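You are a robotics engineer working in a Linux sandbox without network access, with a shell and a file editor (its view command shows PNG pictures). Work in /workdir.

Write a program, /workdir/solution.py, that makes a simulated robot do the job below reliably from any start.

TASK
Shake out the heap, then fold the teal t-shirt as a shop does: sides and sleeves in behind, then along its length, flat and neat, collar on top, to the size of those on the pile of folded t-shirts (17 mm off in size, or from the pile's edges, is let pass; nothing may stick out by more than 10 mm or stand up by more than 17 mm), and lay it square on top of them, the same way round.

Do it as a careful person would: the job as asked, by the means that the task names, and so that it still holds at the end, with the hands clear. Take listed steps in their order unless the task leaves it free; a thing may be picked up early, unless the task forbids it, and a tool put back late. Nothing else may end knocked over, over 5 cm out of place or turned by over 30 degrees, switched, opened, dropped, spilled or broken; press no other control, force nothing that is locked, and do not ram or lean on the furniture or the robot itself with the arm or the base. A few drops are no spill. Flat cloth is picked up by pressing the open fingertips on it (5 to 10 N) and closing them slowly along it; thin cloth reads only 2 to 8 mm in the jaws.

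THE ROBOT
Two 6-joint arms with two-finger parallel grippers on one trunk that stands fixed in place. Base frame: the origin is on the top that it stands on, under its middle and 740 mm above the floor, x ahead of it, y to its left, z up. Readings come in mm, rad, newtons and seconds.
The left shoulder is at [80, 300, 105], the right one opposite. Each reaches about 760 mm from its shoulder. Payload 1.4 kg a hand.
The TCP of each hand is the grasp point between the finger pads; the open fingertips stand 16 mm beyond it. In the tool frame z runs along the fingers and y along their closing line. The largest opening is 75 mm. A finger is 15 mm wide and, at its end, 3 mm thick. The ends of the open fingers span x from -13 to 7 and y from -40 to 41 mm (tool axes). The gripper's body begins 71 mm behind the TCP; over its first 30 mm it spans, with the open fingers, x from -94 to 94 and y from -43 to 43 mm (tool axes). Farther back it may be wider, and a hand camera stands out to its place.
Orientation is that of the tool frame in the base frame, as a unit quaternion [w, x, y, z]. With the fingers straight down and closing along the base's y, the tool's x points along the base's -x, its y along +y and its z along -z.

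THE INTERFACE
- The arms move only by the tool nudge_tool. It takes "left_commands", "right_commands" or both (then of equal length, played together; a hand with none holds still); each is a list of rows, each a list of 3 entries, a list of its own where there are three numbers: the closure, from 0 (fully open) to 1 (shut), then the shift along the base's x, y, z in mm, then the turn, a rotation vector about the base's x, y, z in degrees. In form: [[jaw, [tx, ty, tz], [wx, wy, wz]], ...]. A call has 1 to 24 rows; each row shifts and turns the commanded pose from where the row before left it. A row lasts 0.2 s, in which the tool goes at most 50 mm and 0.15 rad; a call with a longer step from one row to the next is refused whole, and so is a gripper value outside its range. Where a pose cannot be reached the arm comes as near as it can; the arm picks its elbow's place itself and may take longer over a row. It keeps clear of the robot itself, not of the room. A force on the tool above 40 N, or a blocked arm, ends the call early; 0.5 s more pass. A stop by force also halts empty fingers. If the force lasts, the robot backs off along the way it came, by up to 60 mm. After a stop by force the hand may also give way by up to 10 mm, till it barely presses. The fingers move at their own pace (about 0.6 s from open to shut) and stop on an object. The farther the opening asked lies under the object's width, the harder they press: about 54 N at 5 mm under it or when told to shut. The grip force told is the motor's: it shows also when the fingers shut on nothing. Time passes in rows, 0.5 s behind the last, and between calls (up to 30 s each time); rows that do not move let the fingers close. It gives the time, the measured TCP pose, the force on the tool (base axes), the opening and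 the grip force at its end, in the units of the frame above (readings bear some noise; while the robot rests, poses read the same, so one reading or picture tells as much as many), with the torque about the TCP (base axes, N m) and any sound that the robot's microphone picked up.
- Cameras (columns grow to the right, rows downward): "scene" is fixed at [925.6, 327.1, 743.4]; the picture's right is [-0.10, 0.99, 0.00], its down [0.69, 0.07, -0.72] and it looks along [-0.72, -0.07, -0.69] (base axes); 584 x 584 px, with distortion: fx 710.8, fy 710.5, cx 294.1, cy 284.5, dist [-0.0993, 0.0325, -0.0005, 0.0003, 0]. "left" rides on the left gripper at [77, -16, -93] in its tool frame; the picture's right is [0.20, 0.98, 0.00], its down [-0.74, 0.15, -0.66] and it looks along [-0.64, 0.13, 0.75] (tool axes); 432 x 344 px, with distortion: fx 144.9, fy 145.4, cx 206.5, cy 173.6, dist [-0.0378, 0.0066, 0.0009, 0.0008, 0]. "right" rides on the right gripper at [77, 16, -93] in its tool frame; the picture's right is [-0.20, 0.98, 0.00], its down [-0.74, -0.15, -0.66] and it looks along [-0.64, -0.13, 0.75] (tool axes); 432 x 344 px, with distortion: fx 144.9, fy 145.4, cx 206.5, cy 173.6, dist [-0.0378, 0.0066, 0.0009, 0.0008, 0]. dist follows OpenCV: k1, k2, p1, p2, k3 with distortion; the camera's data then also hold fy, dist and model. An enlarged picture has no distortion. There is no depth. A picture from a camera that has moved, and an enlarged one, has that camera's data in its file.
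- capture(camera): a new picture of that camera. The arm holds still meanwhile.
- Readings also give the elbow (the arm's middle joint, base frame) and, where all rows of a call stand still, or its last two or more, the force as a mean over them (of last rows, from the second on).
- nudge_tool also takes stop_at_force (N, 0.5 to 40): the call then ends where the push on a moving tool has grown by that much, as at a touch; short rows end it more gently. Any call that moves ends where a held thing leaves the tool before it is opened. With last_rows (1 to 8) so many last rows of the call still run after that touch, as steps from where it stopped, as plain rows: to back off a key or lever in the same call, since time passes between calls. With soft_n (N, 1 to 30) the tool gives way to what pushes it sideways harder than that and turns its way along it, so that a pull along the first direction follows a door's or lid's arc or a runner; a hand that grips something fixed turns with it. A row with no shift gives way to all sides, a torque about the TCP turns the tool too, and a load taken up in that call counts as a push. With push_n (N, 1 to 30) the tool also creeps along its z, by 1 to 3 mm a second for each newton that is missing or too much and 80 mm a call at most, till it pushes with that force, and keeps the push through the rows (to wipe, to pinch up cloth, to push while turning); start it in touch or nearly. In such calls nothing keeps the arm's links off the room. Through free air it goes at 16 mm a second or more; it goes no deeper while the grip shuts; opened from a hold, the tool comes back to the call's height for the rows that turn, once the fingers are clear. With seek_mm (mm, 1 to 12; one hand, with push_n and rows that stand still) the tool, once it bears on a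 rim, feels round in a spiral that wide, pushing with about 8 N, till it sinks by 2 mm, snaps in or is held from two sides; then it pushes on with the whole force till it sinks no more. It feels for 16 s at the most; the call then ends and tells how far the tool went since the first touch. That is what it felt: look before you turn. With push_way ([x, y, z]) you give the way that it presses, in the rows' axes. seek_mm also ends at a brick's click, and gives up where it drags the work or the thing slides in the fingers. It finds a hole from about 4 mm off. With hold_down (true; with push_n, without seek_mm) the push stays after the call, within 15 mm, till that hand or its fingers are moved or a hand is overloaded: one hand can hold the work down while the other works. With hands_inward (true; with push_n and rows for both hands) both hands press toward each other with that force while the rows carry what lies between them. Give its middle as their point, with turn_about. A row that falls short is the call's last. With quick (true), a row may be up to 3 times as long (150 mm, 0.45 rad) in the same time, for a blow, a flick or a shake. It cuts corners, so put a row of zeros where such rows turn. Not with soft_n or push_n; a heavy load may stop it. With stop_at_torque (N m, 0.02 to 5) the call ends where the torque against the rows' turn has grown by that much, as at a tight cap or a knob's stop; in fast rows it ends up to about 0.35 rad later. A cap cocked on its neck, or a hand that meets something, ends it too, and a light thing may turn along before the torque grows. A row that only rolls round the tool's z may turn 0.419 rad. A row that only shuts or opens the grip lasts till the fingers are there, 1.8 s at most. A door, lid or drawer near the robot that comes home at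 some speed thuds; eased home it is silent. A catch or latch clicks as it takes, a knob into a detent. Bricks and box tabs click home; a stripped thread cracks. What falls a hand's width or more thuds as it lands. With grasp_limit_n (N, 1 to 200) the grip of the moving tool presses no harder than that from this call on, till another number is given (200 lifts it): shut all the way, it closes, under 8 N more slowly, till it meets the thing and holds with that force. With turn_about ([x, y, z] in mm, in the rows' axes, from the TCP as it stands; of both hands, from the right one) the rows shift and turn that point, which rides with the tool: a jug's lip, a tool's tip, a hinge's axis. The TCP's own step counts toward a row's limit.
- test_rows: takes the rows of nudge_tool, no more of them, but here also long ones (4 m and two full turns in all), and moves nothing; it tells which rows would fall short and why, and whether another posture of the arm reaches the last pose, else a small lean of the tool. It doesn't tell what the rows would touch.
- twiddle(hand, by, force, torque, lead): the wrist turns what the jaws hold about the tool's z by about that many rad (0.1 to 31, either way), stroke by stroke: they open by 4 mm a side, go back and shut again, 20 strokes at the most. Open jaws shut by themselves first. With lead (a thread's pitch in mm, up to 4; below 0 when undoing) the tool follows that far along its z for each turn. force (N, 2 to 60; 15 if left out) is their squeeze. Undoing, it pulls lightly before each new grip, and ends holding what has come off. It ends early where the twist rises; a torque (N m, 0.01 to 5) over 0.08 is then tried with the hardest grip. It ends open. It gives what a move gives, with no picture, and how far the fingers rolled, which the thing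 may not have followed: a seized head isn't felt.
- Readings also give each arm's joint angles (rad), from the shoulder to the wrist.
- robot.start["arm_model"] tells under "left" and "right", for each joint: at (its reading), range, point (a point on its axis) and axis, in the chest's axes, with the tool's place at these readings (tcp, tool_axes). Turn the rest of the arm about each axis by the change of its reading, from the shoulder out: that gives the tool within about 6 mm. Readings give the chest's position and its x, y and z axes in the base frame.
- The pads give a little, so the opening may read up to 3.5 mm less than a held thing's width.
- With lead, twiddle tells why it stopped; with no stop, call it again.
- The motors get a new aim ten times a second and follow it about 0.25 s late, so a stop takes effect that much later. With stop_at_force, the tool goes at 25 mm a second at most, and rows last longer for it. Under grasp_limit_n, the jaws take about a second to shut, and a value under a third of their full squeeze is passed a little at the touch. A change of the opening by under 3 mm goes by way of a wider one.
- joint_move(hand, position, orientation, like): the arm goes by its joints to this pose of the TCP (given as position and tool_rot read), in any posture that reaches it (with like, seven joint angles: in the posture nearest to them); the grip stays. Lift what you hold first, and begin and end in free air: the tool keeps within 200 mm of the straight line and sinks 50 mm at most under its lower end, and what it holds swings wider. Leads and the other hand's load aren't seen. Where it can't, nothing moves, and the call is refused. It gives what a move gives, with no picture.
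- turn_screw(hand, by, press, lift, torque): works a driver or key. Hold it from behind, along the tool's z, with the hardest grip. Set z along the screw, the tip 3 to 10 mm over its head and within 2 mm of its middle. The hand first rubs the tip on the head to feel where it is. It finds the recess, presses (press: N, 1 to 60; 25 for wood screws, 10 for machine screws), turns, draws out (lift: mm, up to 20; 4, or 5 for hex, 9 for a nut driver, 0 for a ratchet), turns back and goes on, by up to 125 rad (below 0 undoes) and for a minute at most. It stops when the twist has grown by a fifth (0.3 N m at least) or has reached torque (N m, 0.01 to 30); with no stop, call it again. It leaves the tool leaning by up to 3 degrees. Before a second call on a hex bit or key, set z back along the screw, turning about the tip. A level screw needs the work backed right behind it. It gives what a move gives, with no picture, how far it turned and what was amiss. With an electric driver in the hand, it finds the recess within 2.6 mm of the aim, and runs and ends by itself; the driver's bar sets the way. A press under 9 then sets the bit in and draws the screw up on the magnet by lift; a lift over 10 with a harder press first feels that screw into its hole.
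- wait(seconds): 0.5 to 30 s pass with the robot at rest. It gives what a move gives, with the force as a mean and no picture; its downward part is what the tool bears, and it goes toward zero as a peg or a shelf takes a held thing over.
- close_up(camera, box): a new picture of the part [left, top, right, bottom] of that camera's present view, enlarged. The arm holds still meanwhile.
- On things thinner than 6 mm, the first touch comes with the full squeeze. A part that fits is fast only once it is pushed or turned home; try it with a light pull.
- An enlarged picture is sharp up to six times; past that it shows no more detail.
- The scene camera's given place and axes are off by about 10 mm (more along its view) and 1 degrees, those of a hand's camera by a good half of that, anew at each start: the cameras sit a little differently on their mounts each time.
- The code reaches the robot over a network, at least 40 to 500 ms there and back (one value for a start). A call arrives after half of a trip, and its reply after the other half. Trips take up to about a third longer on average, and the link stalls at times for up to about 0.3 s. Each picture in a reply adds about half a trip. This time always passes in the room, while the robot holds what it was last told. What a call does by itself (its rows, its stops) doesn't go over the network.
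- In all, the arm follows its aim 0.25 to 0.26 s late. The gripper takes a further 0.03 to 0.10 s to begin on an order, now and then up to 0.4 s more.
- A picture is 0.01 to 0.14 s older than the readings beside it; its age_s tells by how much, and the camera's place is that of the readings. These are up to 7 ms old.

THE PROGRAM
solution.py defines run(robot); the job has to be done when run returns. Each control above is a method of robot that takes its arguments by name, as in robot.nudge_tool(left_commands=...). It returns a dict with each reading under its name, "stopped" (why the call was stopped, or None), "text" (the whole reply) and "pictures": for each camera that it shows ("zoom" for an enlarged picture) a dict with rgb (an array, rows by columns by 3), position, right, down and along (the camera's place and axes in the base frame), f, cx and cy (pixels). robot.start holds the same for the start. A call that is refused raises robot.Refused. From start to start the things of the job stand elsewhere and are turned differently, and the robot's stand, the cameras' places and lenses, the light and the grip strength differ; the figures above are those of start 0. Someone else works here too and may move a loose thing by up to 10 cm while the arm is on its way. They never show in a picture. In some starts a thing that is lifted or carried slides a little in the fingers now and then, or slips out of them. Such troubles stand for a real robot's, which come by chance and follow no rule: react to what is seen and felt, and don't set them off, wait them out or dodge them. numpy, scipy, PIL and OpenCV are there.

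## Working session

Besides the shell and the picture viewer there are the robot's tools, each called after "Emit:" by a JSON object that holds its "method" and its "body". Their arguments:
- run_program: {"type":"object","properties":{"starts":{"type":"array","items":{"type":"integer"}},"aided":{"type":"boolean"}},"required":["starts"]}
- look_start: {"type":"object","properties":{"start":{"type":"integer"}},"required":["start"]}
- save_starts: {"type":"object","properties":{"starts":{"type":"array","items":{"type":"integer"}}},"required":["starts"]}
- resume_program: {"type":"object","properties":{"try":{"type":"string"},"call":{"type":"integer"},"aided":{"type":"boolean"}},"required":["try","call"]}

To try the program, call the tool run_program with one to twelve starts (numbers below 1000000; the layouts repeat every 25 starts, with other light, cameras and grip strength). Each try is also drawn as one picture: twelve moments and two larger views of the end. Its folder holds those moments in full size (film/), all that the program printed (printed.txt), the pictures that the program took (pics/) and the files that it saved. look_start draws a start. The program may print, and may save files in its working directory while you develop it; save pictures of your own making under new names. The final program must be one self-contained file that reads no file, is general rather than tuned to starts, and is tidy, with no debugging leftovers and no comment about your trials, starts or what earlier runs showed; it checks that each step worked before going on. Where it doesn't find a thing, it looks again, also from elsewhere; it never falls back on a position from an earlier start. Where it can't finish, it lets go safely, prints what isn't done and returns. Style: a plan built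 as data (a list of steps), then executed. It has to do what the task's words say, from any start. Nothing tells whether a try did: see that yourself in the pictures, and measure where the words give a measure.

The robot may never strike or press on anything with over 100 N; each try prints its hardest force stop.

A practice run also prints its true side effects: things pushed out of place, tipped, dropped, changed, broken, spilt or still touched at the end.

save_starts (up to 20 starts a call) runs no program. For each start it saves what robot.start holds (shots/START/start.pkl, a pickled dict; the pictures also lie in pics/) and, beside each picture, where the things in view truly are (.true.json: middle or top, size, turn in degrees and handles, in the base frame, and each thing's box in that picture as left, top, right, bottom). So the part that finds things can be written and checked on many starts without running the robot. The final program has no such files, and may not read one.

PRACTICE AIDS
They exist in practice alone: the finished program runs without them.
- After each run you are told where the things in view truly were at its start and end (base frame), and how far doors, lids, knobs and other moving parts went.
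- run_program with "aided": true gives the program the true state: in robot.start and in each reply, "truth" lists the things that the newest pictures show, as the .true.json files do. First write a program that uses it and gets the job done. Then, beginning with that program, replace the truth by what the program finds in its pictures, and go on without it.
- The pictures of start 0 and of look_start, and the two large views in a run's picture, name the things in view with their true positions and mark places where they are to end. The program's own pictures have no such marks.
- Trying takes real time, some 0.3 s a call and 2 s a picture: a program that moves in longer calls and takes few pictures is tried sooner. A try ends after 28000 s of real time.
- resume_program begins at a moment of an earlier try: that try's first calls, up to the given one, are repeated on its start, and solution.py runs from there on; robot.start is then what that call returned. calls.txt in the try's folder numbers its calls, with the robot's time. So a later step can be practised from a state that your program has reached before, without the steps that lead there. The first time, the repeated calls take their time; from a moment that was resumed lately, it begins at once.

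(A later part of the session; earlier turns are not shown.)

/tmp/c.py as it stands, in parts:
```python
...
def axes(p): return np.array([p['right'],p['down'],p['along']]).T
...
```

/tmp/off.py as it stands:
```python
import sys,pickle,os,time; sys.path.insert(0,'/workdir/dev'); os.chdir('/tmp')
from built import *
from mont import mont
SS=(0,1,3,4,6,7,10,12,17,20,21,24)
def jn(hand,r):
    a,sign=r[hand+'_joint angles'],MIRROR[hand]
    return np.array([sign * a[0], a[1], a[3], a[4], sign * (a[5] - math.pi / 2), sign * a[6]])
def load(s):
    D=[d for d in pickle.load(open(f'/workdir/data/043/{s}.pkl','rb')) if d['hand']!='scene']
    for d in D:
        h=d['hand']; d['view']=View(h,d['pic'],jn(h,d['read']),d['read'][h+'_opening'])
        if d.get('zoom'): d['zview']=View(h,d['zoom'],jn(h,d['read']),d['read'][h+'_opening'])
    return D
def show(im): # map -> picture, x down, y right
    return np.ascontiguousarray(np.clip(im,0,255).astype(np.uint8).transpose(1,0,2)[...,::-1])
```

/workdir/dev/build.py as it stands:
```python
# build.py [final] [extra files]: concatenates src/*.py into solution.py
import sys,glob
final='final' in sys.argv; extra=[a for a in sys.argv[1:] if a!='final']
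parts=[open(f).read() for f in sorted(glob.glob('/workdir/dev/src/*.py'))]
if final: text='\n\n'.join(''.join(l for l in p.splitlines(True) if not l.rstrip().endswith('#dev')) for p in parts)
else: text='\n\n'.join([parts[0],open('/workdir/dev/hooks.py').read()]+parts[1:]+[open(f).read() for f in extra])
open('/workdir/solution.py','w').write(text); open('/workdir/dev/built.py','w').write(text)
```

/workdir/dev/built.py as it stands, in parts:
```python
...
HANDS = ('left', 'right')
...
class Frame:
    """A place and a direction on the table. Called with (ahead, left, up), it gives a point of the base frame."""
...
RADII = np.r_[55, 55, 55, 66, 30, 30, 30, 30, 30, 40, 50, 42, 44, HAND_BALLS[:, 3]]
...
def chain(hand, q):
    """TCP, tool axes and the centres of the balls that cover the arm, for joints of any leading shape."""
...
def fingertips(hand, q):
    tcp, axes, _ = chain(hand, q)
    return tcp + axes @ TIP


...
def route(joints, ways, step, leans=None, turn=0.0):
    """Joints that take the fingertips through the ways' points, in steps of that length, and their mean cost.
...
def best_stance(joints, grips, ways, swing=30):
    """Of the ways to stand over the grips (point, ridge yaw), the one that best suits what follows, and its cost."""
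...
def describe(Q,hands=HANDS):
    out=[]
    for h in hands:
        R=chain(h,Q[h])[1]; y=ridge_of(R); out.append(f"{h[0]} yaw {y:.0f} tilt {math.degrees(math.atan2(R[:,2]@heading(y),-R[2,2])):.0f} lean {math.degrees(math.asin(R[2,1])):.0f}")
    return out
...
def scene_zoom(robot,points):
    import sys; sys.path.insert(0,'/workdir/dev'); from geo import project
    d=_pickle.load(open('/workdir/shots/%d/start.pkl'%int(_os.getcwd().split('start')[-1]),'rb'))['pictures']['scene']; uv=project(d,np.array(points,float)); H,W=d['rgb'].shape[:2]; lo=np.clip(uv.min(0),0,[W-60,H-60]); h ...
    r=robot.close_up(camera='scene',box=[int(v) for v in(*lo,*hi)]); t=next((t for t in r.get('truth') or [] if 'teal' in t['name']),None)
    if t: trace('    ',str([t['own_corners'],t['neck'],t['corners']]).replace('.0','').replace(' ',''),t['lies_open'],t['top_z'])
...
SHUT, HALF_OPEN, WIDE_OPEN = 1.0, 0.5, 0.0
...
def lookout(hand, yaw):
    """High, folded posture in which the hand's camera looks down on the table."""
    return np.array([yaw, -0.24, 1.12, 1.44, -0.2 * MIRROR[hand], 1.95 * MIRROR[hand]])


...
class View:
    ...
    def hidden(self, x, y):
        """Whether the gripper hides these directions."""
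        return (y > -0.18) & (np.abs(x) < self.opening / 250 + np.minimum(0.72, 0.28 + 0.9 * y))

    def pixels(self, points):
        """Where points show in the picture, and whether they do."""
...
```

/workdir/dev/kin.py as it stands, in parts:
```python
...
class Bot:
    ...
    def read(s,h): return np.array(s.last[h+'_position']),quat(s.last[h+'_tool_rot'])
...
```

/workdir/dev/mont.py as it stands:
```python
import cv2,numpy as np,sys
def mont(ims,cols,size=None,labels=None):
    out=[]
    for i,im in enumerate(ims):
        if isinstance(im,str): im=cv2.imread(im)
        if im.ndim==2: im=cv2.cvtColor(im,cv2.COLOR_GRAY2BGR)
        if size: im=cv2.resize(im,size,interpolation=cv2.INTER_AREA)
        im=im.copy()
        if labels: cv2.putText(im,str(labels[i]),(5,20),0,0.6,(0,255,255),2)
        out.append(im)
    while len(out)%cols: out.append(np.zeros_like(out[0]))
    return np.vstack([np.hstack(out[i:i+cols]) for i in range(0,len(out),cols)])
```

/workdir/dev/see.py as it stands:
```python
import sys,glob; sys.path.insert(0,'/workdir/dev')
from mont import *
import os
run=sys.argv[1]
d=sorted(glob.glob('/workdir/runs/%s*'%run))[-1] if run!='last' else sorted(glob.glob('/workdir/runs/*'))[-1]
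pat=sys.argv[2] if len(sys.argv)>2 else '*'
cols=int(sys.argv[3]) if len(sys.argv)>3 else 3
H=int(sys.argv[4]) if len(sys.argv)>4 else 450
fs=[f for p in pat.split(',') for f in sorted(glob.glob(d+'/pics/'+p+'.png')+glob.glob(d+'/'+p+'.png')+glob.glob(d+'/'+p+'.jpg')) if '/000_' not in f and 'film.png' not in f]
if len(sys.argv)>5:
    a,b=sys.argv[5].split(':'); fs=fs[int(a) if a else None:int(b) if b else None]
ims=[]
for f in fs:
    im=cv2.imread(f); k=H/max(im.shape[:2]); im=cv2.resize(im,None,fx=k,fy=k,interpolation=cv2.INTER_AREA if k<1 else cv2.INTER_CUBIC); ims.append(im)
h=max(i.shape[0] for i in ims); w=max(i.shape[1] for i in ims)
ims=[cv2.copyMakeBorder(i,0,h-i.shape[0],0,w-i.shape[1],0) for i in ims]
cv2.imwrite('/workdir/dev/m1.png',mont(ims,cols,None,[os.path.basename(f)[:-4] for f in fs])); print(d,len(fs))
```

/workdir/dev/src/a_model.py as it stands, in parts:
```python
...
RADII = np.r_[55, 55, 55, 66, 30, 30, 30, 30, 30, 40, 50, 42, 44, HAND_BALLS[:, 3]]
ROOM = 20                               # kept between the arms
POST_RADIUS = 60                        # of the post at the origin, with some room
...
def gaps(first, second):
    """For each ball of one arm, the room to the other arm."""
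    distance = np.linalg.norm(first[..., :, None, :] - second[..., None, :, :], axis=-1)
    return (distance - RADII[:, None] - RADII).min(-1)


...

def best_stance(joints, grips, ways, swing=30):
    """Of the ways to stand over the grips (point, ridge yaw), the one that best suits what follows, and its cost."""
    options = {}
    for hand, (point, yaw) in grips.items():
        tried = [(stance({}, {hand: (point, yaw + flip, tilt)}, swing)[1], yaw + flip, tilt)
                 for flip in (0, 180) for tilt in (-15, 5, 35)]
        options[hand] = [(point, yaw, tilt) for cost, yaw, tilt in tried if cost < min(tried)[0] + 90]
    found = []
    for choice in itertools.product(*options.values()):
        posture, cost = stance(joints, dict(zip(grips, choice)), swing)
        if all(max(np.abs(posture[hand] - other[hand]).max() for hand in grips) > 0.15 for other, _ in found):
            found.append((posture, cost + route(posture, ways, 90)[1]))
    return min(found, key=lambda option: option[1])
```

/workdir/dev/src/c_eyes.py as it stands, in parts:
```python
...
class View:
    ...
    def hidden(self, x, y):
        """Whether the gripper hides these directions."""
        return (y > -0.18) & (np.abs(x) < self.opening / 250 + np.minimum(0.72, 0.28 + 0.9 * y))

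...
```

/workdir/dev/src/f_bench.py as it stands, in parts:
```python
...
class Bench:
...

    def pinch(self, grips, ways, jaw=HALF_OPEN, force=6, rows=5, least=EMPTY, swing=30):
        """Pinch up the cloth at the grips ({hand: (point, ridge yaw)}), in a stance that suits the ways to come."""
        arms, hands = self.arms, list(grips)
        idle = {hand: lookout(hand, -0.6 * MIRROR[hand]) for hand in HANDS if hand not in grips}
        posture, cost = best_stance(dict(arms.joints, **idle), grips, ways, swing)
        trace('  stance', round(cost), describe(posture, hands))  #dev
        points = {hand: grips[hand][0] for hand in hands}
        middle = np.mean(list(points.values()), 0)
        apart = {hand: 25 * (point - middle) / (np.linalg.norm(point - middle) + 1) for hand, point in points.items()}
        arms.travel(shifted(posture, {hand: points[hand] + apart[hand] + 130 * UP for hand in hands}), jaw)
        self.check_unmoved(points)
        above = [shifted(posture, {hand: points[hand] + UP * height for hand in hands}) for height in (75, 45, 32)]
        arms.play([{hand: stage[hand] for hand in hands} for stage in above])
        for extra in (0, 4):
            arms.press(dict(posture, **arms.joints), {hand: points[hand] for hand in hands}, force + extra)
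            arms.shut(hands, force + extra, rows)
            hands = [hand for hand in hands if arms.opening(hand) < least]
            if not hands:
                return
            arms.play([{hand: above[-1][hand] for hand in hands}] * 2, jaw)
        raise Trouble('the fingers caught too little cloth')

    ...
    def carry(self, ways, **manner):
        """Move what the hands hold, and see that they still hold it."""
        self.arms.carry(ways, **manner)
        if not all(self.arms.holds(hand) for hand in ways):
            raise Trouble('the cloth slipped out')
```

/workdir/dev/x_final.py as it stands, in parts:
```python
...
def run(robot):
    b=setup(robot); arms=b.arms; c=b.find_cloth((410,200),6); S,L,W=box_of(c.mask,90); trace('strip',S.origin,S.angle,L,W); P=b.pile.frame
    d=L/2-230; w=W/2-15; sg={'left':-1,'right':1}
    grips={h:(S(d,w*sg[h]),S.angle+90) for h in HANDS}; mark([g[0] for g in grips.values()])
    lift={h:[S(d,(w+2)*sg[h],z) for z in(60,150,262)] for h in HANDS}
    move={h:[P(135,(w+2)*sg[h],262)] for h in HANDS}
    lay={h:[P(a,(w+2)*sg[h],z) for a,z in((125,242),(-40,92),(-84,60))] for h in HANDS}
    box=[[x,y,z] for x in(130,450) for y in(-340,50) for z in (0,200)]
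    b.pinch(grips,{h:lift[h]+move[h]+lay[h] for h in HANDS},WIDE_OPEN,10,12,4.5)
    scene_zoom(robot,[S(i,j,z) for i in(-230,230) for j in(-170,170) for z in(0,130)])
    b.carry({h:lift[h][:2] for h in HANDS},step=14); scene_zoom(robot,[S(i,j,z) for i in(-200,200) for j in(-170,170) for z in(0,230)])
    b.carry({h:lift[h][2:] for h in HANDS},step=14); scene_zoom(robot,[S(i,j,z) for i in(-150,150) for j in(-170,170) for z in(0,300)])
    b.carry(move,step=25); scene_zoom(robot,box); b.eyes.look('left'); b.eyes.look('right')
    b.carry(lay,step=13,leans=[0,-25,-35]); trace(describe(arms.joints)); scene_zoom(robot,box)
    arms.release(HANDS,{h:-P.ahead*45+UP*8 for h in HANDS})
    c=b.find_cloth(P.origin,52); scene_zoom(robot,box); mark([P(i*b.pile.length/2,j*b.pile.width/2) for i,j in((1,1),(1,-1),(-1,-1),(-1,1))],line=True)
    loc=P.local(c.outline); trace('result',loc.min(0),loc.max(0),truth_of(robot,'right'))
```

View /workdir/dev/m1.png

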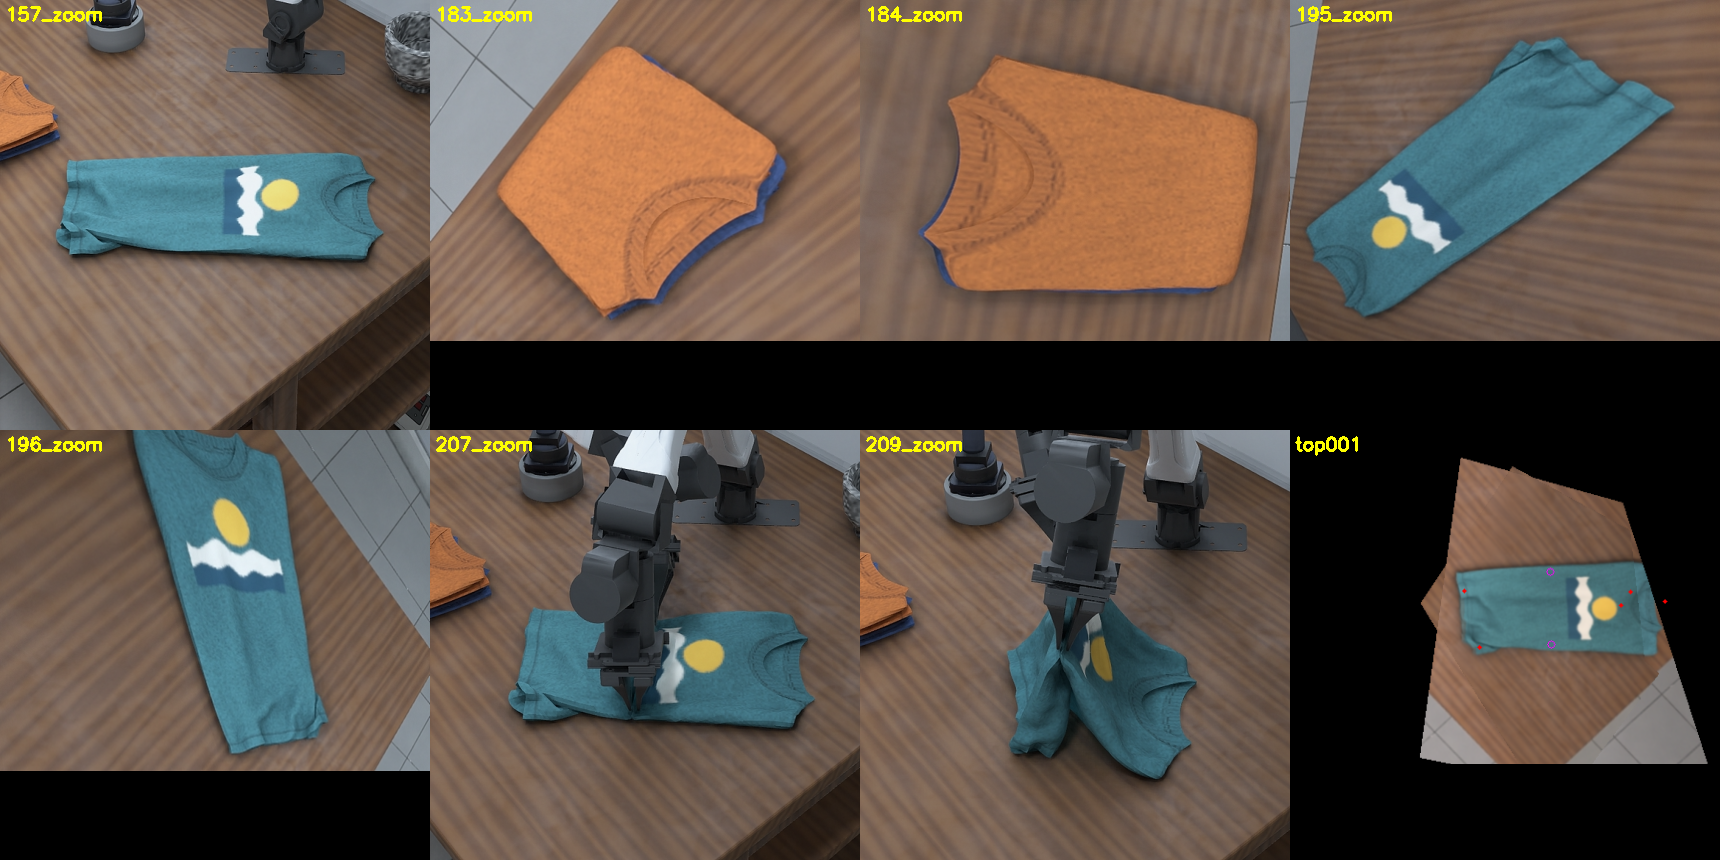

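```bash
cd /workdir; sed -n 1,75p dev/arm.py | cut -c1-220; cat dev/fitcol.py | cut -c1-200 | head -50; tail -3 runs/044_start8/calls.txt | cut -c1-300; ls runs/044_start8 runs/044_start8/pics | head -80 | tr '\n' ' '; ls runs/*/tests.pkl
```

```text
import math
import numpy as np
from scipy.spatial.transform import Rotation

HANDS = ('left', 'right')
UP = np.array([0.0, 0.0, 1.0])

# ---------------------------------------------------------------- arm model (mm, rad)

BASE = {'left': np.array([60.0, 300.0, 105.0]), 'right': np.array([60.0, -300.0, 105.0])}
MIRROR = {'left': -1, 'right': 1}
UPPER_ARM, FOREARM, WRIST, ELBOW_OFFSET = 264.0, 252.25, 74.0, 0.2403
TCP = np.array([44.5, 0.0, 166.0])       # from the wrist's hub, tool axes
TIP = np.array([-3.0, 0.0, 16.0])        # middle between the fingertips, from the TCP
LOW = np.array([-2.58, -0.75, 0.45, -1.536, -1.535, -2.059])
HIGH = np.array([2.58, 2.059, 3.054, 1.536, 1.535, 2.059])
HAND_BALLS = np.array([[-45, 0, -150, 36], [-45, 0, -110, 36], [-72, 0, -84, 30], [-15, 0, -80, 28], [-25, 0, -42, 22],
                       [0, 0, -5, 20], [15, 6, -112, 14], [48, 11, -108, 14], [80, 16, -103, 22]]
                      + [[x, side * y, z, r] for side in (-1, 1) for x, y, z, r in
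                         ([-68, 52, -76, 28], [-15, 54, -76, 28], [-25, 48, -42, 22], [-6, 40, -8, 15])], float)
RADII = np.r_[55, 55, 55, 66, 30, 30, 30, 30, 30, 40, 50, 42, 44, HAND_BALLS[:, 3]]
HAND_CORNERS = np.array([[x, y, -71.0] for x in (-94, 94) for y in (-43, 43)])


def heading(angle):
    """Level unit vector at an angle in degrees."""
    return np.array([math.cos(math.radians(angle)), math.sin(math.radians(angle)), 0.0])


def bearing(v):
    return math.degrees(math.atan2(v[1], v[0]))


def wrap(angle, turn=360):
    return (angle + turn / 2) % turn - turn / 2


def attitude(yaw, tilt=0.0, lean=0.0):
    """Tool axes for a pinched ridge along `yaw`: the fingers tilt toward it and lean to its left."""
    return Rotation.from_euler('ZXY', [yaw, lean, -tilt], degrees=True).as_matrix() @ np.diag([-1.0, 1.0, -1.0])


def chain(hand, q):
    """TCP, tool axes and the centres of the balls that cover the arm, for joints of any leading shape."""
    a, b, c, d, e, f = np.moveaxis(np.asarray(q, float)[..., None], -2, 0)
    out = np.concatenate([np.cos(a), np.sin(a), 0 * a], -1)
    side = np.concatenate([-np.sin(a), np.cos(a), 0 * a], -1)

    def way(angle):
        return out * np.sin(angle) + UP * np.cos(angle)

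    def between(start, end, shares):
        return start[..., None, :] + (end - start)[..., None, :] * shares[:, None]

    shoulder = BASE[hand] + 20 * out
    elbow = shoulder + UPPER_ARM * way(b)
    wrist = elbow + FOREARM * way(b + c - ELBOW_OFFSET)
    x, z = way(b + c + d + math.pi / 2), way(b + c + d)
    hub = wrist + WRIST * z
    motors = np.stack([wrist + 12 * z, hub, hub - 62 * x], -2)
    y, z = side * np.cos(e) + z * np.sin(e), z * np.cos(e) - side * np.sin(e)
    x, y = x * np.cos(f) + y * np.sin(f), y * np.cos(f) - x * np.sin(f)
    axes = np.stack([x, y, z], -1)
    tcp = hub + axes @ TCP
    balls = [between(shoulder, elbow, np.arange(2, 6) / 5), between(elbow, wrist, np.arange(1, 7) / 6),
             motors, tcp[..., None, :] + (HAND_BALLS[:, :3] * [1, MIRROR[hand], 1]) @ np.swapaxes(axes, -1, -2)]
    return tcp, axes, np.concatenate(balls, -2)


def fingertips(hand, q):
    tcp, axes, _ = chain(hand, q)
    return tcp + axes @ TIP


def gaps(first, second):
import sys,re; sys.path.insert(0,'/workdir/dev')
from bot3 import *
from scipy.optimize import minimize
data=[]; body=[]
for s in (8,12):
    for Qs,t in pickle.load(open(f'/workdir/runs/017_start{s}/tests.pkl','rb')):
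        m=re.findall(r'\(row (\d+): ([^;]*);',t)
        if not m: data.append((Qs[-1],0)); continue
        k=min(int(a) for a,_ in m)
        if any('other arm' in w for a,w in m if int(a)==k): data.append((Qs[k],1))
        else: body.append((Qs[k],t[:5]))
        data.append((Qs[k-1],0))
print(len(data),sum(l for _,l in data),len(body))
def balls(h,q):
    p,R,(s,e,w,c)=fk(h,q,True); sg=-1 if h=='left' else 1
    P=[*np.linspace(s,e,6)[2:],*np.linspace(e,w,7)[1:],c]+[p+R@v for v in([0,0,-150],[0,0,-100],[70,0,-90],[-70,0,-90],[0,0,-45],[0,0,0],[85,16*sg,-100])]
    return np.array(P)
grp=np.array([0,0,0,1,2,2,2,2,2,3,4,5,6,7,8,9,10,11])
D=np.array([np.linalg.norm(balls('left',Q['left'])[:,None]-balls('right',Q['right'])[None],axis=2) for Q,_ in data]); y=np.array([l for _,l in data])
def gap(r,T=0):
    r=r[grp]; G=(D-r[:,None]-r[None]).reshape(len(D),-1); m=G.min(1)
    return m if not T else m-T*np.log(np.exp(-(G-m[:,None])/T).sum(1))
r=np.full(12,50.)
for T in (8,3,1):
    def loss(r): g=gap(r,T); return np.sum(np.logaddexp(0,np.where(y,g,-g)/6))+.002*np.sum((r-45)**2)
    r=minimize(loss,r,method='L-BFGS-B').x
g=gap(r); print(r.round(),np.percentile(g[y==1],[5,25,50,75,90,95,99]).round(),np.percentile(g[y==0],[1,5,25,50]).round())
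for Q,t in body[:8]: print(t,[np.array(fk(h,Q[h],True)[2][1:]).round().tolist() for h in HANDS if h[0]==t[0]])
173 332.6 s nudge_tool
174 332.9 s close_up
175 334.6 s nudge_tool
runs/044_start8: calls.txt film film.png k001_cloth.pkl log.txt pics printed.txt solution.py top001.png  runs/044_start8/pics: 157_zoom.json 157_zoom.png 159_left.json 159_left.png 160_right.json 160_right.png 165_left.json 165_left.png 166_right.json 166_right.png 169_left.json 169_left.png 170_right.json 170_right.png 172_left.json 172_left.png 173_right.json 173_right.png 176_left.json 176_left.png 177_right.json 177_right.png 181_left.json 181_left.png 182_right.json 182_right.png 183_zoom.json 183_zoom.png 184_zoom.json 184_zoom.png 186_left.json 186_left.png 187_right.json 187_right.png 189_left.json 189_left.png 190_right.json 190_right.png 193_left.json 193_left.png 194_right.json 194_right.png 195_zoom.json 195_zoom.png 196_zoom.json 196_zoom.png 197_left.json 197_left.png 200_left.json 200_left.png 201_right.json 201_right.png 207_zoom.json 207_zoom.png 209_zoom.json 209_zoom.png runs/016_start12/tests.pkl
runs/016_start8/tests.pkl
runs/017_start12/tests.pkl
runs/017_start8/tests.pkl
```

```bash
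cd /workdir; cat > /tmp/g6.py <<'E'
from off import *
import re
err,wood,top,pd=pickle.load(open('/workdir/data/cal_023_126.pkl','rb'))
S=Frame((412.2,204.3),90.4); d=421.7/2-230; w=181.7/2-15; sg={'left':-1,'right':1}; P=Frame((273,-169),134)
grips={h:(S(d,w*sg[h]),S.angle+90) for h in HANDS}
lift={h:[S(d,(w+2)*sg[h],z) for z in(60,150,262)] for h in HANDS}; move={h:[P(135,(w+2)*sg[h],262)] for h in HANDS}; lay={h:[P(a,(w+2)*sg[h],z) for a,z in((125,242),(-40,92),(-84,60))] for h in HANDS}
Q,c=best_stance({h:lookout(h,0) for h in HANDS},grips,{h:lift[h]+move[h]+lay[h] for h in HANDS})
st,_=route(Q,lift,28)
def pairs(Q):
    a,b=[chain(h,Q[h])[2] for h in HANDS]; G=np.linalg.norm(a[:,None]-b,axis=-1)-RADII[:,None]-RADII
    return [(int(i//len(b)),int(i%len(b)),int(G.flat[i])) for i in np.argsort(G.ravel())[:4]]
for q in st: print(fingertips('left',q['left']).round(),pairs(q),pairs({h:q[h]-err[h][:6] for h in HANDS}))
data=[]
for s in (8,12):
    for Qs,t in pickle.load(open(f'/workdir/runs/017_start{s}/tests.pkl','rb')):
        m=re.findall(r'\(row (\d+): ([^;]*);',t)
        if not m: data.append((Qs[-1],0)); continue
        k=min(int(a) for a,_ in m)
        if any('other arm' in w for a,w in m if int(a)==k): data.append((Qs[k],1))
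        data.append((Qs[k-1],0))
for lab in(1,0):
    g=sorted([pairs(q)[0] for q,l in data if l==lab],key=lambda v:-v[2] if lab else v[2]); print(lab,len(g),g[:25],np.percentile([v[2] for v in g],[10,50,90]))
ims=[]
for h in HANDS:
  for op in(0,1):
    acc=np.zeros((400,600)); n=0
    for s in SS[:-1]:
        V=[d['view'] for d in load(s) if d['hand']==h and (d['view'].opening>5)==op]
        if not V: continue
        v=V[0]; g=np.max([x.rgb.mean(2) for x in V],0).astype(np.float32); y,x=np.mgrid[-1:1:400j,-1.5:1.5:600j]; px=v.pixels(v.position+np.dstack([x,y,1+0*x])@v.axes.T)[0]
        acc+=cv2.remap(g,px,None,1)<95; n+=1
    im=np.dstack([acc/n*255]*3).astype(np.uint8); im[...,2][v.hidden(x,y)]|=100; ims.append(im)
cv2.imwrite('/workdir/dev/m1.png',mont(ims,2,None,list('abcd')))
E
cd /tmp; python -W ignore g6.py
```

```text
[490. 186.  47.] [(21, 17, 19), (21, 15, 19), (2, 12, 19), (21, 22, 20)] [(2, 12, 11), (1, 12, 18), (3, 12, 18), (5, 12, 20)]
[490. 186.  74.] [(5, 12, 19), (2, 12, 19), (21, 17, 19), (21, 15, 19)] [(3, 12, 12), (2, 12, 13), (5, 12, 14), (6, 12, 24)]
[490. 186. 101.] [(5, 12, 19), (3, 12, 19), (21, 17, 20), (21, 15, 22)] [(3, 12, 14), (5, 12, 16), (21, 17, 23), (6, 12, 25)]
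[490. 186. 127.] [(5, 12, 19), (3, 12, 19), (21, 17, 20), (21, 26, 23)] [(3, 12, 16), (5, 12, 18), (21, 17, 22), (6, 12, 26)]
[490. 186. 154.] [(5, 12, 19), (21, 17, 20), (3, 12, 20), (21, 28, 22)] [(3, 12, 18), (5, 12, 20), (21, 17, 21), (21, 15, 26)]
[490. 186. 181.] [(3, 12, 19), (5, 12, 19), (21, 17, 20), (21, 28, 21)] [(3, 12, 20), (21, 17, 20), (5, 12, 22), (1, 21, 25)]
[490. 186. 208.] [(3, 27, 19), (21, 17, 19), (3, 12, 19), (5, 12, 21)] [(3, 27, 9), (1, 21, 16), (2, 21, 19), (21, 17, 20)]
[490. 186. 235.] [(21, 17, 19), (21, 28, 19), (3, 27, 19), (21, 29, 27)] [(3, 27, 12), (2, 21, 15), (21, 17, 19), (1, 21, 21)]
[491. 186. 262.] [(21, 17, 17), (21, 28, 17), (21, 29, 18), (21, 18, 21)] [(2, 21, 14), (3, 21, 15), (21, 17, 17), (21, 18, 18)]
1 232 [(3, 18, 7), (12, 7, 2), (11, 22, 2), (3, 28, 1), (15, 10, 1), (3, 12, 0), (0, 21, 0), (12, 7, 0), (29, 3, -2), (10, 15, -3), (12, 3, -4), (12, 3, -4), (10, 12, -4), (10, 12, -5), (12, 10, -5), (29, 7, -5), (20, 21, -5), (12, 7, -6), (26, 10, -6), (10, 12, -6), (10, 12, -6), (10, 12, -7), (12, 10, -7), (10, 5, -7), (10, 12, -7)] [-39.9 -26.5  -7. ]
0 400 [(12, 3, -94), (10, 3, -69), (12, 2, -66), (10, 12, -65), (10, 10, -59), (12, 10, -59), (10, 3, -54), (2, 10, -53), (14, 26, -52), (8, 12, -52), (12, 12, -51), (12, 11, -51), (2, 20, -50), (15, 26, -49), (10, 12, -47), (11, 12, -47), (10, 11, -47), (26, 26, -46), (22, 27, -46), (22, 26, -45), (26, 27, -45), (26, 27, -44), (8, 10, -44), (22, 15, -44), (26, 26, -44)] [-41.  -22.    5.1]
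```

View /workdir/dev/m1.png

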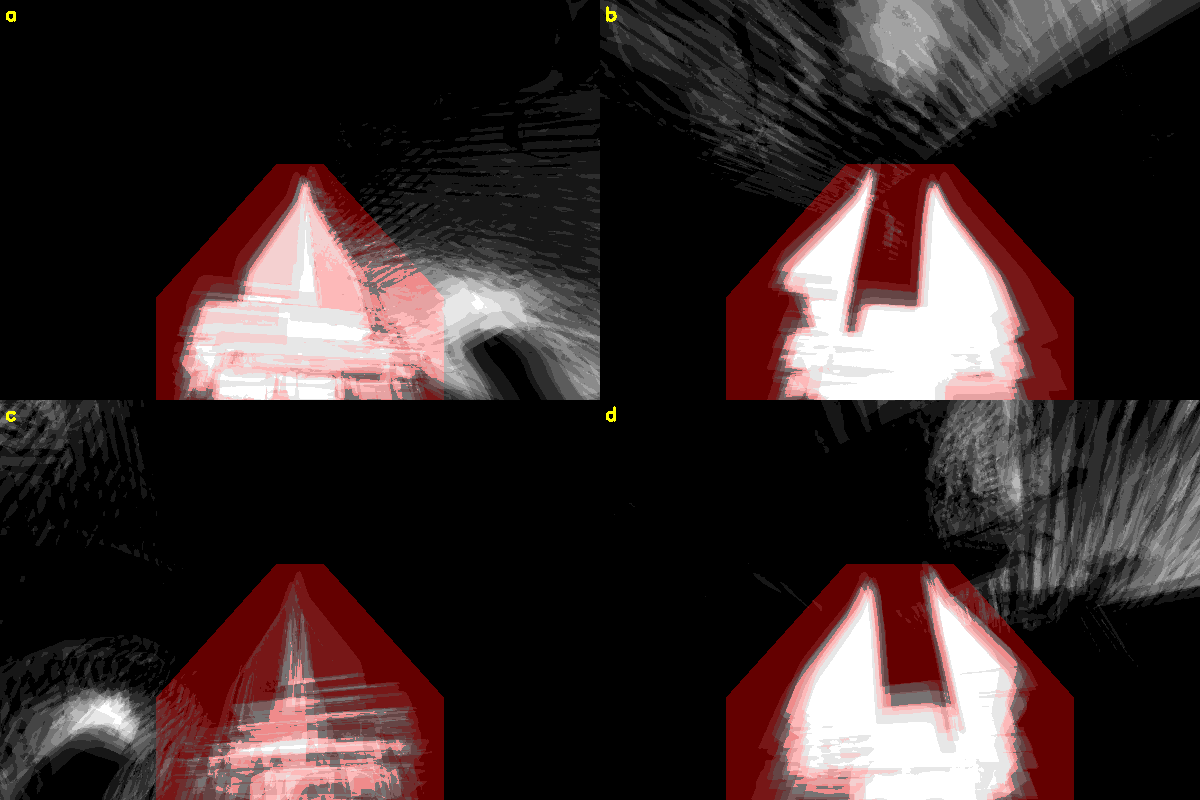

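```bash
cd /workdir; sed -i 's|return (y > -0.18) & (np.abs(x) < self.opening / 250 + np.minimum(0.72, 0.28 + 0.9 \* y))|return (y > -0.17) \& (np.abs(x) < self.opening / 190 + np.minimum(0.66, 0.19 + 0.74 * y))|; ' dev/src/c_eyes.py; sed -i 's/^ROOM = 20 /ROOM = 30 /' dev/src/a_model.py; python dev/build.py; cat > /tmp/g7.py <<'E'
from off import *
def cost(c,ang,pile,swap=False):
    S=Frame(c,ang); P=Frame(*pile); w=77; sg={'left':-1,'right':1} if not swap else {'left':1,'right':-1}
    grips={h:(S(0,w*sg[h]),S.angle+90) for h in HANDS}
    W={h:[S(0,(w+2)*sg[h],262),P(135,(w+2)*sg[h],262),P(-84,(w+2)*sg[h],60)] for h in HANDS}
    Q,c=best_stance({h:lookout(h,0) for h in HANDS},grips,W); st,_=route(Q,W,40)
    g=min(gaps(*[chain(h,q[h])[2] for h in HANDS]).min() for q in st)
    return round(c),round(g),describe(Q),describe(st[-1])
if __name__=='__main__':
  for ang in(90,105,120,135):
    for c in((410,190),(400,130),(450,130),(430,70),(370,70)):
        print(ang,c,*cost(c,ang,((250,-140),135)))
E
cd /tmp; time python -W ignore g7.py
```

```text
90 (410, 190) 280 24 ['l yaw 2 tilt 25 lean -1', 'r yaw 10 tilt 48 lean 0'] ['l yaw 58 tilt 6 lean -12', 'r yaw 48 tilt 33 lean -49']
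90 (400, 130) 110 29 ['l yaw 3 tilt 24 lean -0', 'r yaw 0 tilt 49 lean 0'] ['l yaw 57 tilt 7 lean -12', 'r yaw 27 tilt 47 lean -44']
90 (450, 130) 185 26 ['l yaw 0 tilt 25 lean -0', 'r yaw 177 tilt -32 lean -0'] ['l yaw 44 tilt 25 lean -17', 'r yaw 169 tilt -40 lean 11']
90 (430, 70) 129 29 ['l yaw 2 tilt 23 lean -0', 'r yaw 1 tilt 55 lean 0'] ['l yaw 56 tilt 10 lean -13', 'r yaw 19 tilt 53 lean -42']
90 (370, 70) 142 29 ['l yaw 2 tilt 15 lean -0', 'r yaw 0 tilt 50 lean 0'] ['l yaw 57 tilt 3 lean -10', 'r yaw 32 tilt 44 lean -44']
105 (410, 190) 144 29 ['l yaw 17 tilt 17 lean -0', 'r yaw 16 tilt 50 lean 0'] ['l yaw 58 tilt 5 lean -11', 'r yaw 32 tilt 43 lean -44']
105 (400, 130) 85 29 ['l yaw 17 tilt 16 lean 0', 'r yaw 14 tilt 50 lean -0'] ['l yaw 58 tilt 4 lean -11', 'r yaw 29 tilt 45 lean -43']
105 (450, 130) 130 29 ['l yaw 20 tilt 23 lean -0', 'r yaw 11 tilt 52 lean 0'] ['l yaw 56 tilt 10 lean -13', 'r yaw 17 tilt 53 lean -40']
105 (430, 70) 83 29 ['l yaw 16 tilt 10 lean 0', 'r yaw 15 tilt 47 lean -0'] ['l yaw 54 tilt -1 lean -9', 'r yaw 35 tilt 41 lean -44']
105 (370, 70) 46 29 ['l yaw 15 tilt 7 lean -0', 'r yaw 15 tilt 45 lean -0'] ['l yaw 51 tilt -2 lean -9', 'r yaw 34 tilt 41 lean -44']
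120 (410, 190) 36 30 ['l yaw 30 tilt -7 lean -0', 'r yaw 30 tilt 43 lean 0'] ['l yaw 46 tilt -8 lean -10', 'r yaw 40 tilt 35 lean -43']
120 (400, 130) 28 30 ['l yaw 30 tilt 1 lean 0', 'r yaw 30 tilt 40 lean -0'] ['l yaw 49 tilt -6 lean -9', 'r yaw 39 tilt 37 lean -43']
120 (450, 130) 32 30 ['l yaw 30 tilt 3 lean 0', 'r yaw 30 tilt 42 lean -0'] ['l yaw 50 tilt -4 lean -9', 'r yaw 36 tilt 39 lean -43']
120 (430, 70) 63 30 ['l yaw 31 tilt 4 lean 0', 'r yaw 30 tilt 42 lean -0'] ['l yaw 51 tilt -4 lean -9', 'r yaw 38 tilt 37 lean -43']
120 (370, 70) 23 30 ['l yaw 30 tilt -11 lean -0', 'r yaw 30 tilt 35 lean -0'] ['l yaw 46 tilt -12 lean -10', 'r yaw 43 tilt 29 lean -6']
135 (410, 190) 25 32 ['l yaw 45 tilt -13 lean -0', 'r yaw 45 tilt 33 lean -0'] ['l yaw 46 tilt -13 lean -10', 'r yaw 44 tilt 32 lean -3']
135 (400, 130) 36 29 ['l yaw -135 tilt -12 lean 0', 'r yaw 45 tilt 44 lean -0'] ['l yaw -144 tilt 4 lean 12', 'r yaw 30 tilt 43 lean -43']
135 (450, 130) 30 30 ['l yaw 45 tilt -3 lean -0', 'r yaw 45 tilt 40 lean 0'] ['l yaw 48 tilt -6 lean -10', 'r yaw 38 tilt 37 lean -43']
135 (430, 70) 22 30 ['l yaw -135 tilt 5 lean 0', 'r yaw 45 tilt 35 lean -0'] ['l yaw -137 tilt 11 lean 12', 'r yaw 41 tilt 34 lean -43']
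135 (370, 70) 22 40 ['l yaw 45 tilt -15 lean -0', 'r yaw 45 tilt 35 lean -0'] ['l yaw 46 tilt -15 lean -10', 'r yaw 44 tilt 33 lean -2']
real	0m29.166s
user	0m29.303s
sys	0m0.048s
```

```bash
cd /workdir; python - <<'E'
p='dev/src/a_model.py'; s=open(p).read()
s=s.replace("def best_stance(joints, grips, ways, swing=30):","def best_stance(joints, grips, ways, leans=None, swing=30):").replace("cost + route(posture, ways, 90)[1]","cost + route(posture, ways, 90, leans)[1]")
open(p,'w').write(s)
p='dev/src/f_bench.py'; s=open(p).read()
s=s.replace("def pinch(self, grips, ways, jaw=HALF_OPEN,","def pinch(self, grips, ways, leans=None, jaw=HALF_OPEN,").replace("grips, ways, swing)","grips, ways, leans, swing)")
open(p,'w').write(s)
p='dev/x_final.py'; s=open(p).read()
s=s.replace(",WIDE_OPEN,10,12,4.5)",",[0,0,0,0,0,25,40],WIDE_OPEN,10,12,4.5)").replace("leans=[0,-25,-35]","leans=[0,25,40]").replace("d=L/2-230; w=W/2-15;","S,L,W=Frame((412,208),90.4),430,184; d=L/2-228; w=W/2-12;")
s=s.replace("b.carry({h:lift[h][:2] for h in HANDS},step=14); scene_zoom(robot,[S(i,j,z) for i in(-200,200) for j in(-170,170) for z in(0,230)])\n    b.carry({h:lift[h][2:] for h in HANDS},step=14);","b.carry(lift,step=16);")
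s=s.replace("    scene_zoom(robot,[S(i,j,z) for i in(-230,230) for j in(-170,170) for z in(0,130)])\n","")
open(p,'w').write(s)
E
python dev/build.py dev/x_final.py; python -W ignore dev/mock.py; grep -v travel /tmp/mock_start8/log.txt | cut -c1-150 | tail -12
```

```text
mock ok 5 s, robot 47 s, least gap 12
  pinch.press t=17.6 r0 | l 456,204,-43 e -36,8,-44 F 0,0,0 op 75.0 | r 308,161,-58 e -24,-33,-61 F 0,0,0 op 75.0 gap 9  
  pinch.shut t=20.7 r0 | l 463,202,-37 e -29,6,-37 F 0,0,0 op 6.5 | r 313,169,-47 e -19,-26,-50 F 0,0,0 op 6.5 gap 11  
  pinch.shut t=21.6 r0 | l 463,202,-37 e -29,6,-37 F 0,0,0 op 6.5 | r 313,169,-47 e -19,-26,-50 F 0,0,0 op 6.5 gap 11  
  carry.carry t=25.9 r0 | l 494,196,260 e 0,0,-2 F 0,0,0 op 6.5 | r 332,196,280 e 2,2,18 F 0,0,0 op 6.5 gap 28  
  carry.carry t=30.0 r0 | l 236,-8,262 e -2,7,0 F 0,0,0 op 6.5 | r 121,-136,259 e 1,-7,-3 F 0,0,0 op 6.5 gap 46  
  carry.carry t=35.5 r1 | l 379,-160,77 e -12,13,17 F 0,0,0 op 6.5 | r 257,-261,84 e 0,0,0 F 0,0,0 op 6.5 gap 27  
  carry.carry t=37.0 r0 | l 397,-177,60 e 7,-4,0 F 0,0,0 op 6.5 | r 275,-284,62 e 3,2,2 F 0,0,0 op 6.5 gap 29  
['l yaw 14 tilt 4 lean -24', 'r yaw 42 tilt 31 lean -48']
  release.grip t=37.9 r0 | l 397,-177,60 e 7,-4,0 F 0,0,0 op 37.5 | r 275,-284,62 e 3,2,2 F 0,0,0 op 37.5 gap 29  
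  run.release t=40.0 r0 | l 425,-205,155 e 3,-1,7 F 0,0,0 op 37.5 | r 304,-318,152 e 0,1,3 F 0,0,0 op 37.5 gap 31  
SEEN k002 area 23020 mid 258,-183 sun None 
result [-81.19872258 -52.2933524 ] [81.98811947 96.5565394 ] None
```

Emit:
{"method": "resume_program", "body": {"try": "023_start8", "call": 126, "aided": true}}

```text
start 8: the program crashed; ended at 328 s after 51 calls; force stops 0; side effects: none; picture: runs/045_start8/film.png
truly, at the start (base frame, mm): teal t-shirt middle [490.0, 146.0, 32.0], its own corners (two of the hem, then the upper outer ends) [[430.0, 198.0, 1.0], [488.0, 154.0, 1.0], [455.0, 42.0, 1.0], [505.0, 239.0, 1.0]], the middle of its top edge [533.0, 71.0, 5.0], 20% lying open; folded orange t-shirt middle [278.0, -161.0, 31.0], turned 44.0 degrees; folded blue t-shirt middle [270.0, -155.0, 10.0], turned 42.0 degrees; lid middle [212.0, 622.0, 126.0], turned 45.0 degrees; pickle crock middle [212.0, 622.0, 61.0], turned 45.0 degrees; stone mortar middle [99.0, 523.0, 45.0], turned 45.0 degrees
truly, at the end (base frame, mm): teal t-shirt middle [243.0, -136.0, 47.0], its own corners (two of the hem, then the upper outer ends) [[169.0, -187.0, 32.0], [315.0, -48.0, 13.0], [202.0, -86.0, 43.0], [144.0, -162.0, 22.0]], the middle of its top edge [209.0, -23.0, 2.0], 34% lying open; folded orange t-shirt middle [278.0, -161.0, 31.0], turned 44.0 degrees; folded blue t-shirt middle [270.0, -155.0, 10.0], turned 42.0 degrees
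Traceback (most recent call last):
  File "solution.py", line 868, in run
    c=b.find_cloth(P.origin,52); scene_zoom(robot,box); mark([P(i*b.pile.length/2,j*b.pile.width/2) for i,j in((1,1),(1,-1),(-1,-1),(-1,1))],line=True)
  File "solution.py", line 802, in find_cloth
    raise Trouble('the shirt is not in sight')
<run_path>.Trouble: the shirt is not in sight
```

```bash
cd /workdir; d=$(ls -d runs/* | tail -1); cut -c1-220 $d/log.txt | grep -v overlook; python dev/see.py last '*zoom,top*' 4 400 3:
```

```text
pile [ 273.32853283 -169.16297659    0.        ] 134.0025004156613 216.6170959864395 174.75410530330225 24
SEEN k001 area 73364 mid 412,210 sun 415,299 ('[[[376,5,2],[494,36,2],[379,352,1],[407,333,5]],[399,425,2]]', 0.52, 29.0)
strip [412.37187518 204.44130833   0.        ] 90.56730651151418 420.7794546634083 181.5159445457234
  stance 248 ['l yaw -18 tilt 24 lean -0', 'r yaw 11 tilt 43 lean 0']
  pinch.travel t=277.8 r18 | l 507,210,171 e -9,14,41 F 0,1,1 op 75.1 | r 245,152,207 e -7,-5,5 F 0,0,1 op 74.9 gap 63  
  pinch.travel t=279.3 r2 | l 515,195,130 e -1,-1,0 F -1,0,2 op 75.1 | r 299,193,125 e -9,0,-4 F 0,0,0 op 74.9 gap 27  
  run.pinch t=281.8 r6 | l 490,196,32 e -2,1,0 F -3,1,0 op 75.1 | r 337,195,37 e 5,1,6 F -1,-4,-1 op 74.9 gap 21  
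  pinch.press t=284.1 r24 | l 490,196,-3 e -2,1,-3 F 2,1,15 op 74.9 | r 335,194,5 e 2,0,2 F -2,-2,12 op 74.9 gap 27  
  pinch.shut t=287.2 r54 | l 487,185,-4 e -5,-10,-5 F -2,0,10 op 5.5 | r 341,182,6 e 9,-13,3 F -2,-2,13 op 3.2 gap 23  
  pinch.shut t=288.1 r14 | l 487,185,-4 e -5,-10,-5 F -3,0,10 op 5.5 | r 341,182,6 e 9,-13,3 F -2,-2,12 op 3.2 gap 23  
  run.pinch t=289.5 r20 | r 333,195,32 e 1,1,0 F -1,-4,0 op 75.0  
  pinch.press t=291.6 r28 | r 333,194,2 e 1,-1,-1 F -1,0,17 op 75.0  
  pinch.shut t=294.8 r43 | r 339,184,3 e 7,-10,0 F -1,-1,16 op 5.9  
  pinch.shut t=295.8 r14 | r 339,184,4 e 7,-10,1 F -1,-1,15 op 5.9  
  carry.carry t=300.5 r62 | l 493,198,259 e -1,3,-3 F 0,0,-2 op 5.4 | r 335,195,264 e 5,1,2 F 1,-1,-2 op 2.0 gap 24  
     [[[301,169,77],[510,196,97],[405,212,103],[329,192,77]],[439,224,48],[[512,156,113],[524,247,79],[331,276,82],[303,160,84]]] 0.16 282.0
  carry.carry t=305.1 r56 | l 232,-14,255 e -7,1,-7 F 1,-2,2 op 5.2 | r 120,-128,267 e 0,1,5 F 0,0,0 op 2.4 gap 41  
     [[[141,-188,85],[260,-15,87],[164,-66,93],[137,-153,78]],[173,-35,37],[[285,-45,106],[242,32,68],[73,-72,72],[149,-190,93]]] 0.17 278.0
  carry.carry t=309.4 r53 | l 305,-86,168 e -65,62,89 F -2,3,-2 op 5.2 | r 179,-195,173 e -75,63,85 F 1,0,2 op 2.2 gap 27  ["right hand out of reach, approached as far as the arm can: row 11 (row 11: the arm would meet t
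  carry.carry t=311.1 r18 | l 334,-121,134 e -57,51,74 F 0,-3,1 op 5.2 | r 206,-226,152 e -66,60,92 F 0,-1,-1 op 2.0 gap 33  
['l yaw -2 tilt 14 lean -22', 'r yaw 63 tilt 10 lean -46']
     [[[170,-188,33],[316,-47,17],[202,-86,43],[144,-162,26]],[209,-23,2],[[359,-125,107],[277,18,7],[107,-134,3],[178,-252,93]]] 0.29 159.0
  release.grip t=312.6 r13 | l 336,-124,137 e -55,48,77 F 1,-4,1 op 37.4 | r 203,-225,150 e -69,61,90 F -1,0,-1 op 37.3 gap 33  
  run.release t=314.9 r7 | l 370,-157,245 e -52,47,97 F 0,0,-2 op 37.4 | r 230,-261,220 e -73,58,72 F -1,1,-2 op 37.3 gap 22  ['right hand out of reach, approached as far as the arm can: row 7 (row 7: joint 4 at its end 
/workdir/runs/045_start8 4
```

View /workdir/dev/m1.png

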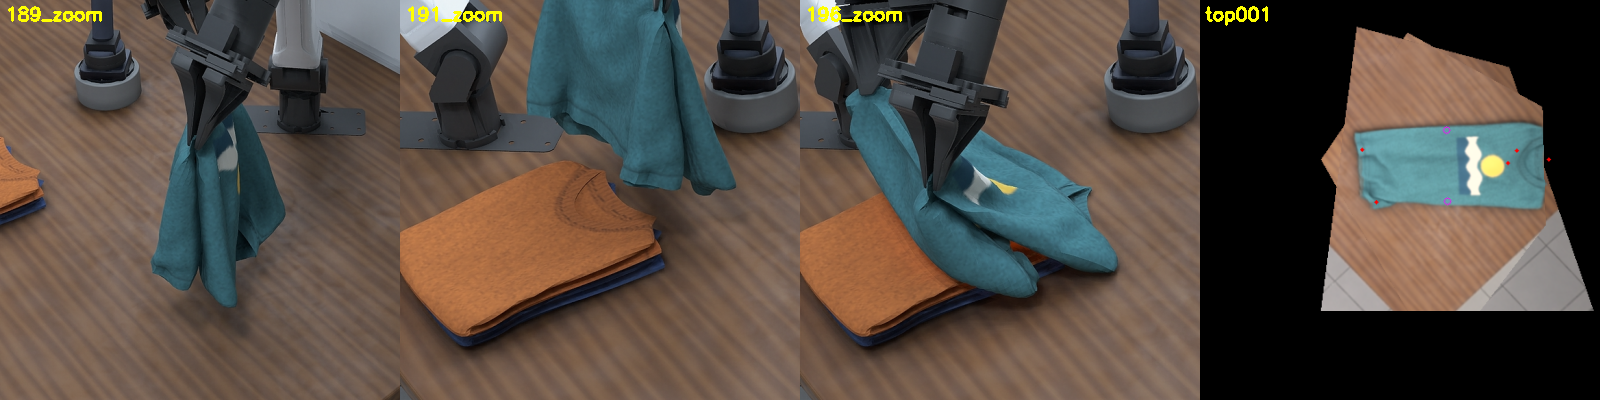

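```bash
cd /workdir; grep "out of reach" runs/045_start8/log.txt | cut -c120-900; tail -8 runs/045_start8/log.txt | cut -c1-150;  python dev/see.py last '*_left,*_right' 4 400 4:; grep -n "out of reach\|fell short\|commanded pose" dev/bot3.py | cut -c1-300
```

```text
27  ["right hand out of reach, approached as far as the arm can: row 11 (row 11: the arm would meet the robot's body; short by 14.0 mm and 0.105 rad)"]
ap 22  ['right hand out of reach, approached as far as the arm can: row 7 (row 7: joint 4 at its end (1 is at the shoulder); short by 14.0 mm and 0.017 rad)']
0.0 gap 50  ['left hand out of reach, approached as far as the arm can: row 9 (row 9: joint 4 at its end (1 is at the shoulder); short by 5.0 mm and 0.017 rad)']
.0 gap 104  ['left hand out of reach, approached as far as the arm can: row 4 (row 4: joint 4 at its end (1 is at the shoulder); short by 8.0 mm and 0.035 rad)']
 0.0 gap 109  ['left hand out of reach, approached as far as the arm can: row 3 (row 3: joint 4 at its end (1 is at the shoulder); short by 18.0 mm and 0.052 rad)']
0 gap 16  ['left hand out of reach, approached as far as the arm can: row 8 (row 8: joint 4 at its end (1 is at the shoulder); short by 8.0 mm and 0.035 rad)']
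     [[[170,-188,33],[316,-47,17],[202,-86,43],[144,-162,26]],[209,-23,2],[[359,-125,107],[277,18,7],[107,-134,3],[178,-252,93]]] 0.29 159.0
  release.grip t=312.6 r13 | l 336,-124,137 e -55,48,77 F 1,-4,1 op 37.4 | r 203,-225,150 e -69,61,90 F -1,0,-1 op 37.3 gap 33  
  run.release t=314.9 r7 | l 370,-157,245 e -52,47,97 F 0,0,-2 op 37.4 | r 230,-261,220 e -73,58,72 F -1,1,-2 op 37.3 gap 22  ['right hand out of reac
  overlook.travel t=317.5 r2 | l 326,-76,360 e 73,-137,-49 F -1,1,-1 op 0.0 | r 236,-216,268 e -111,-8,-96 F 0,0,-1 op 0.0 gap 50  ['left hand out of 
  overlook.travel t=319.2 r3 | l 296,-35,360 e 44,-96,-49 F 2,-2,3 op 0.0 | r 246,-217,317 e -108,-7,-92 F 0,1,-2 op 0.0 gap 97  
  overlook.travel t=321.7 r5 | l 367,33,368 e 24,-386,-42 F 1,-2,2 op 0.0 | r 226,-171,320 e -40,-100,-89 F 1,-1,0 op 0.0 gap 104  ['left hand out of 
  overlook.travel t=324.1 r5 | l 381,-17,366 e 115,-89,-43 F -1,1,-2 op 0.0 | r 280,-232,313 e -63,186,-96 F -1,1,-2 op 0.0 gap 109  ['left hand out o
  overlook.travel t=327.5 r5 | l 418,21,368 e 84,-140,-42 F 0,-1,2 op 0.0 | r 301,-85,310 e -33,75,-99 F -1,-1,-2 op 0.0 gap 16  ['left hand out of re
/workdir/runs/045_start8 15
109:            if r['stopped'] or 'out of reach' in r['text'] or 'commanded pose is now' in r['text']:
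```

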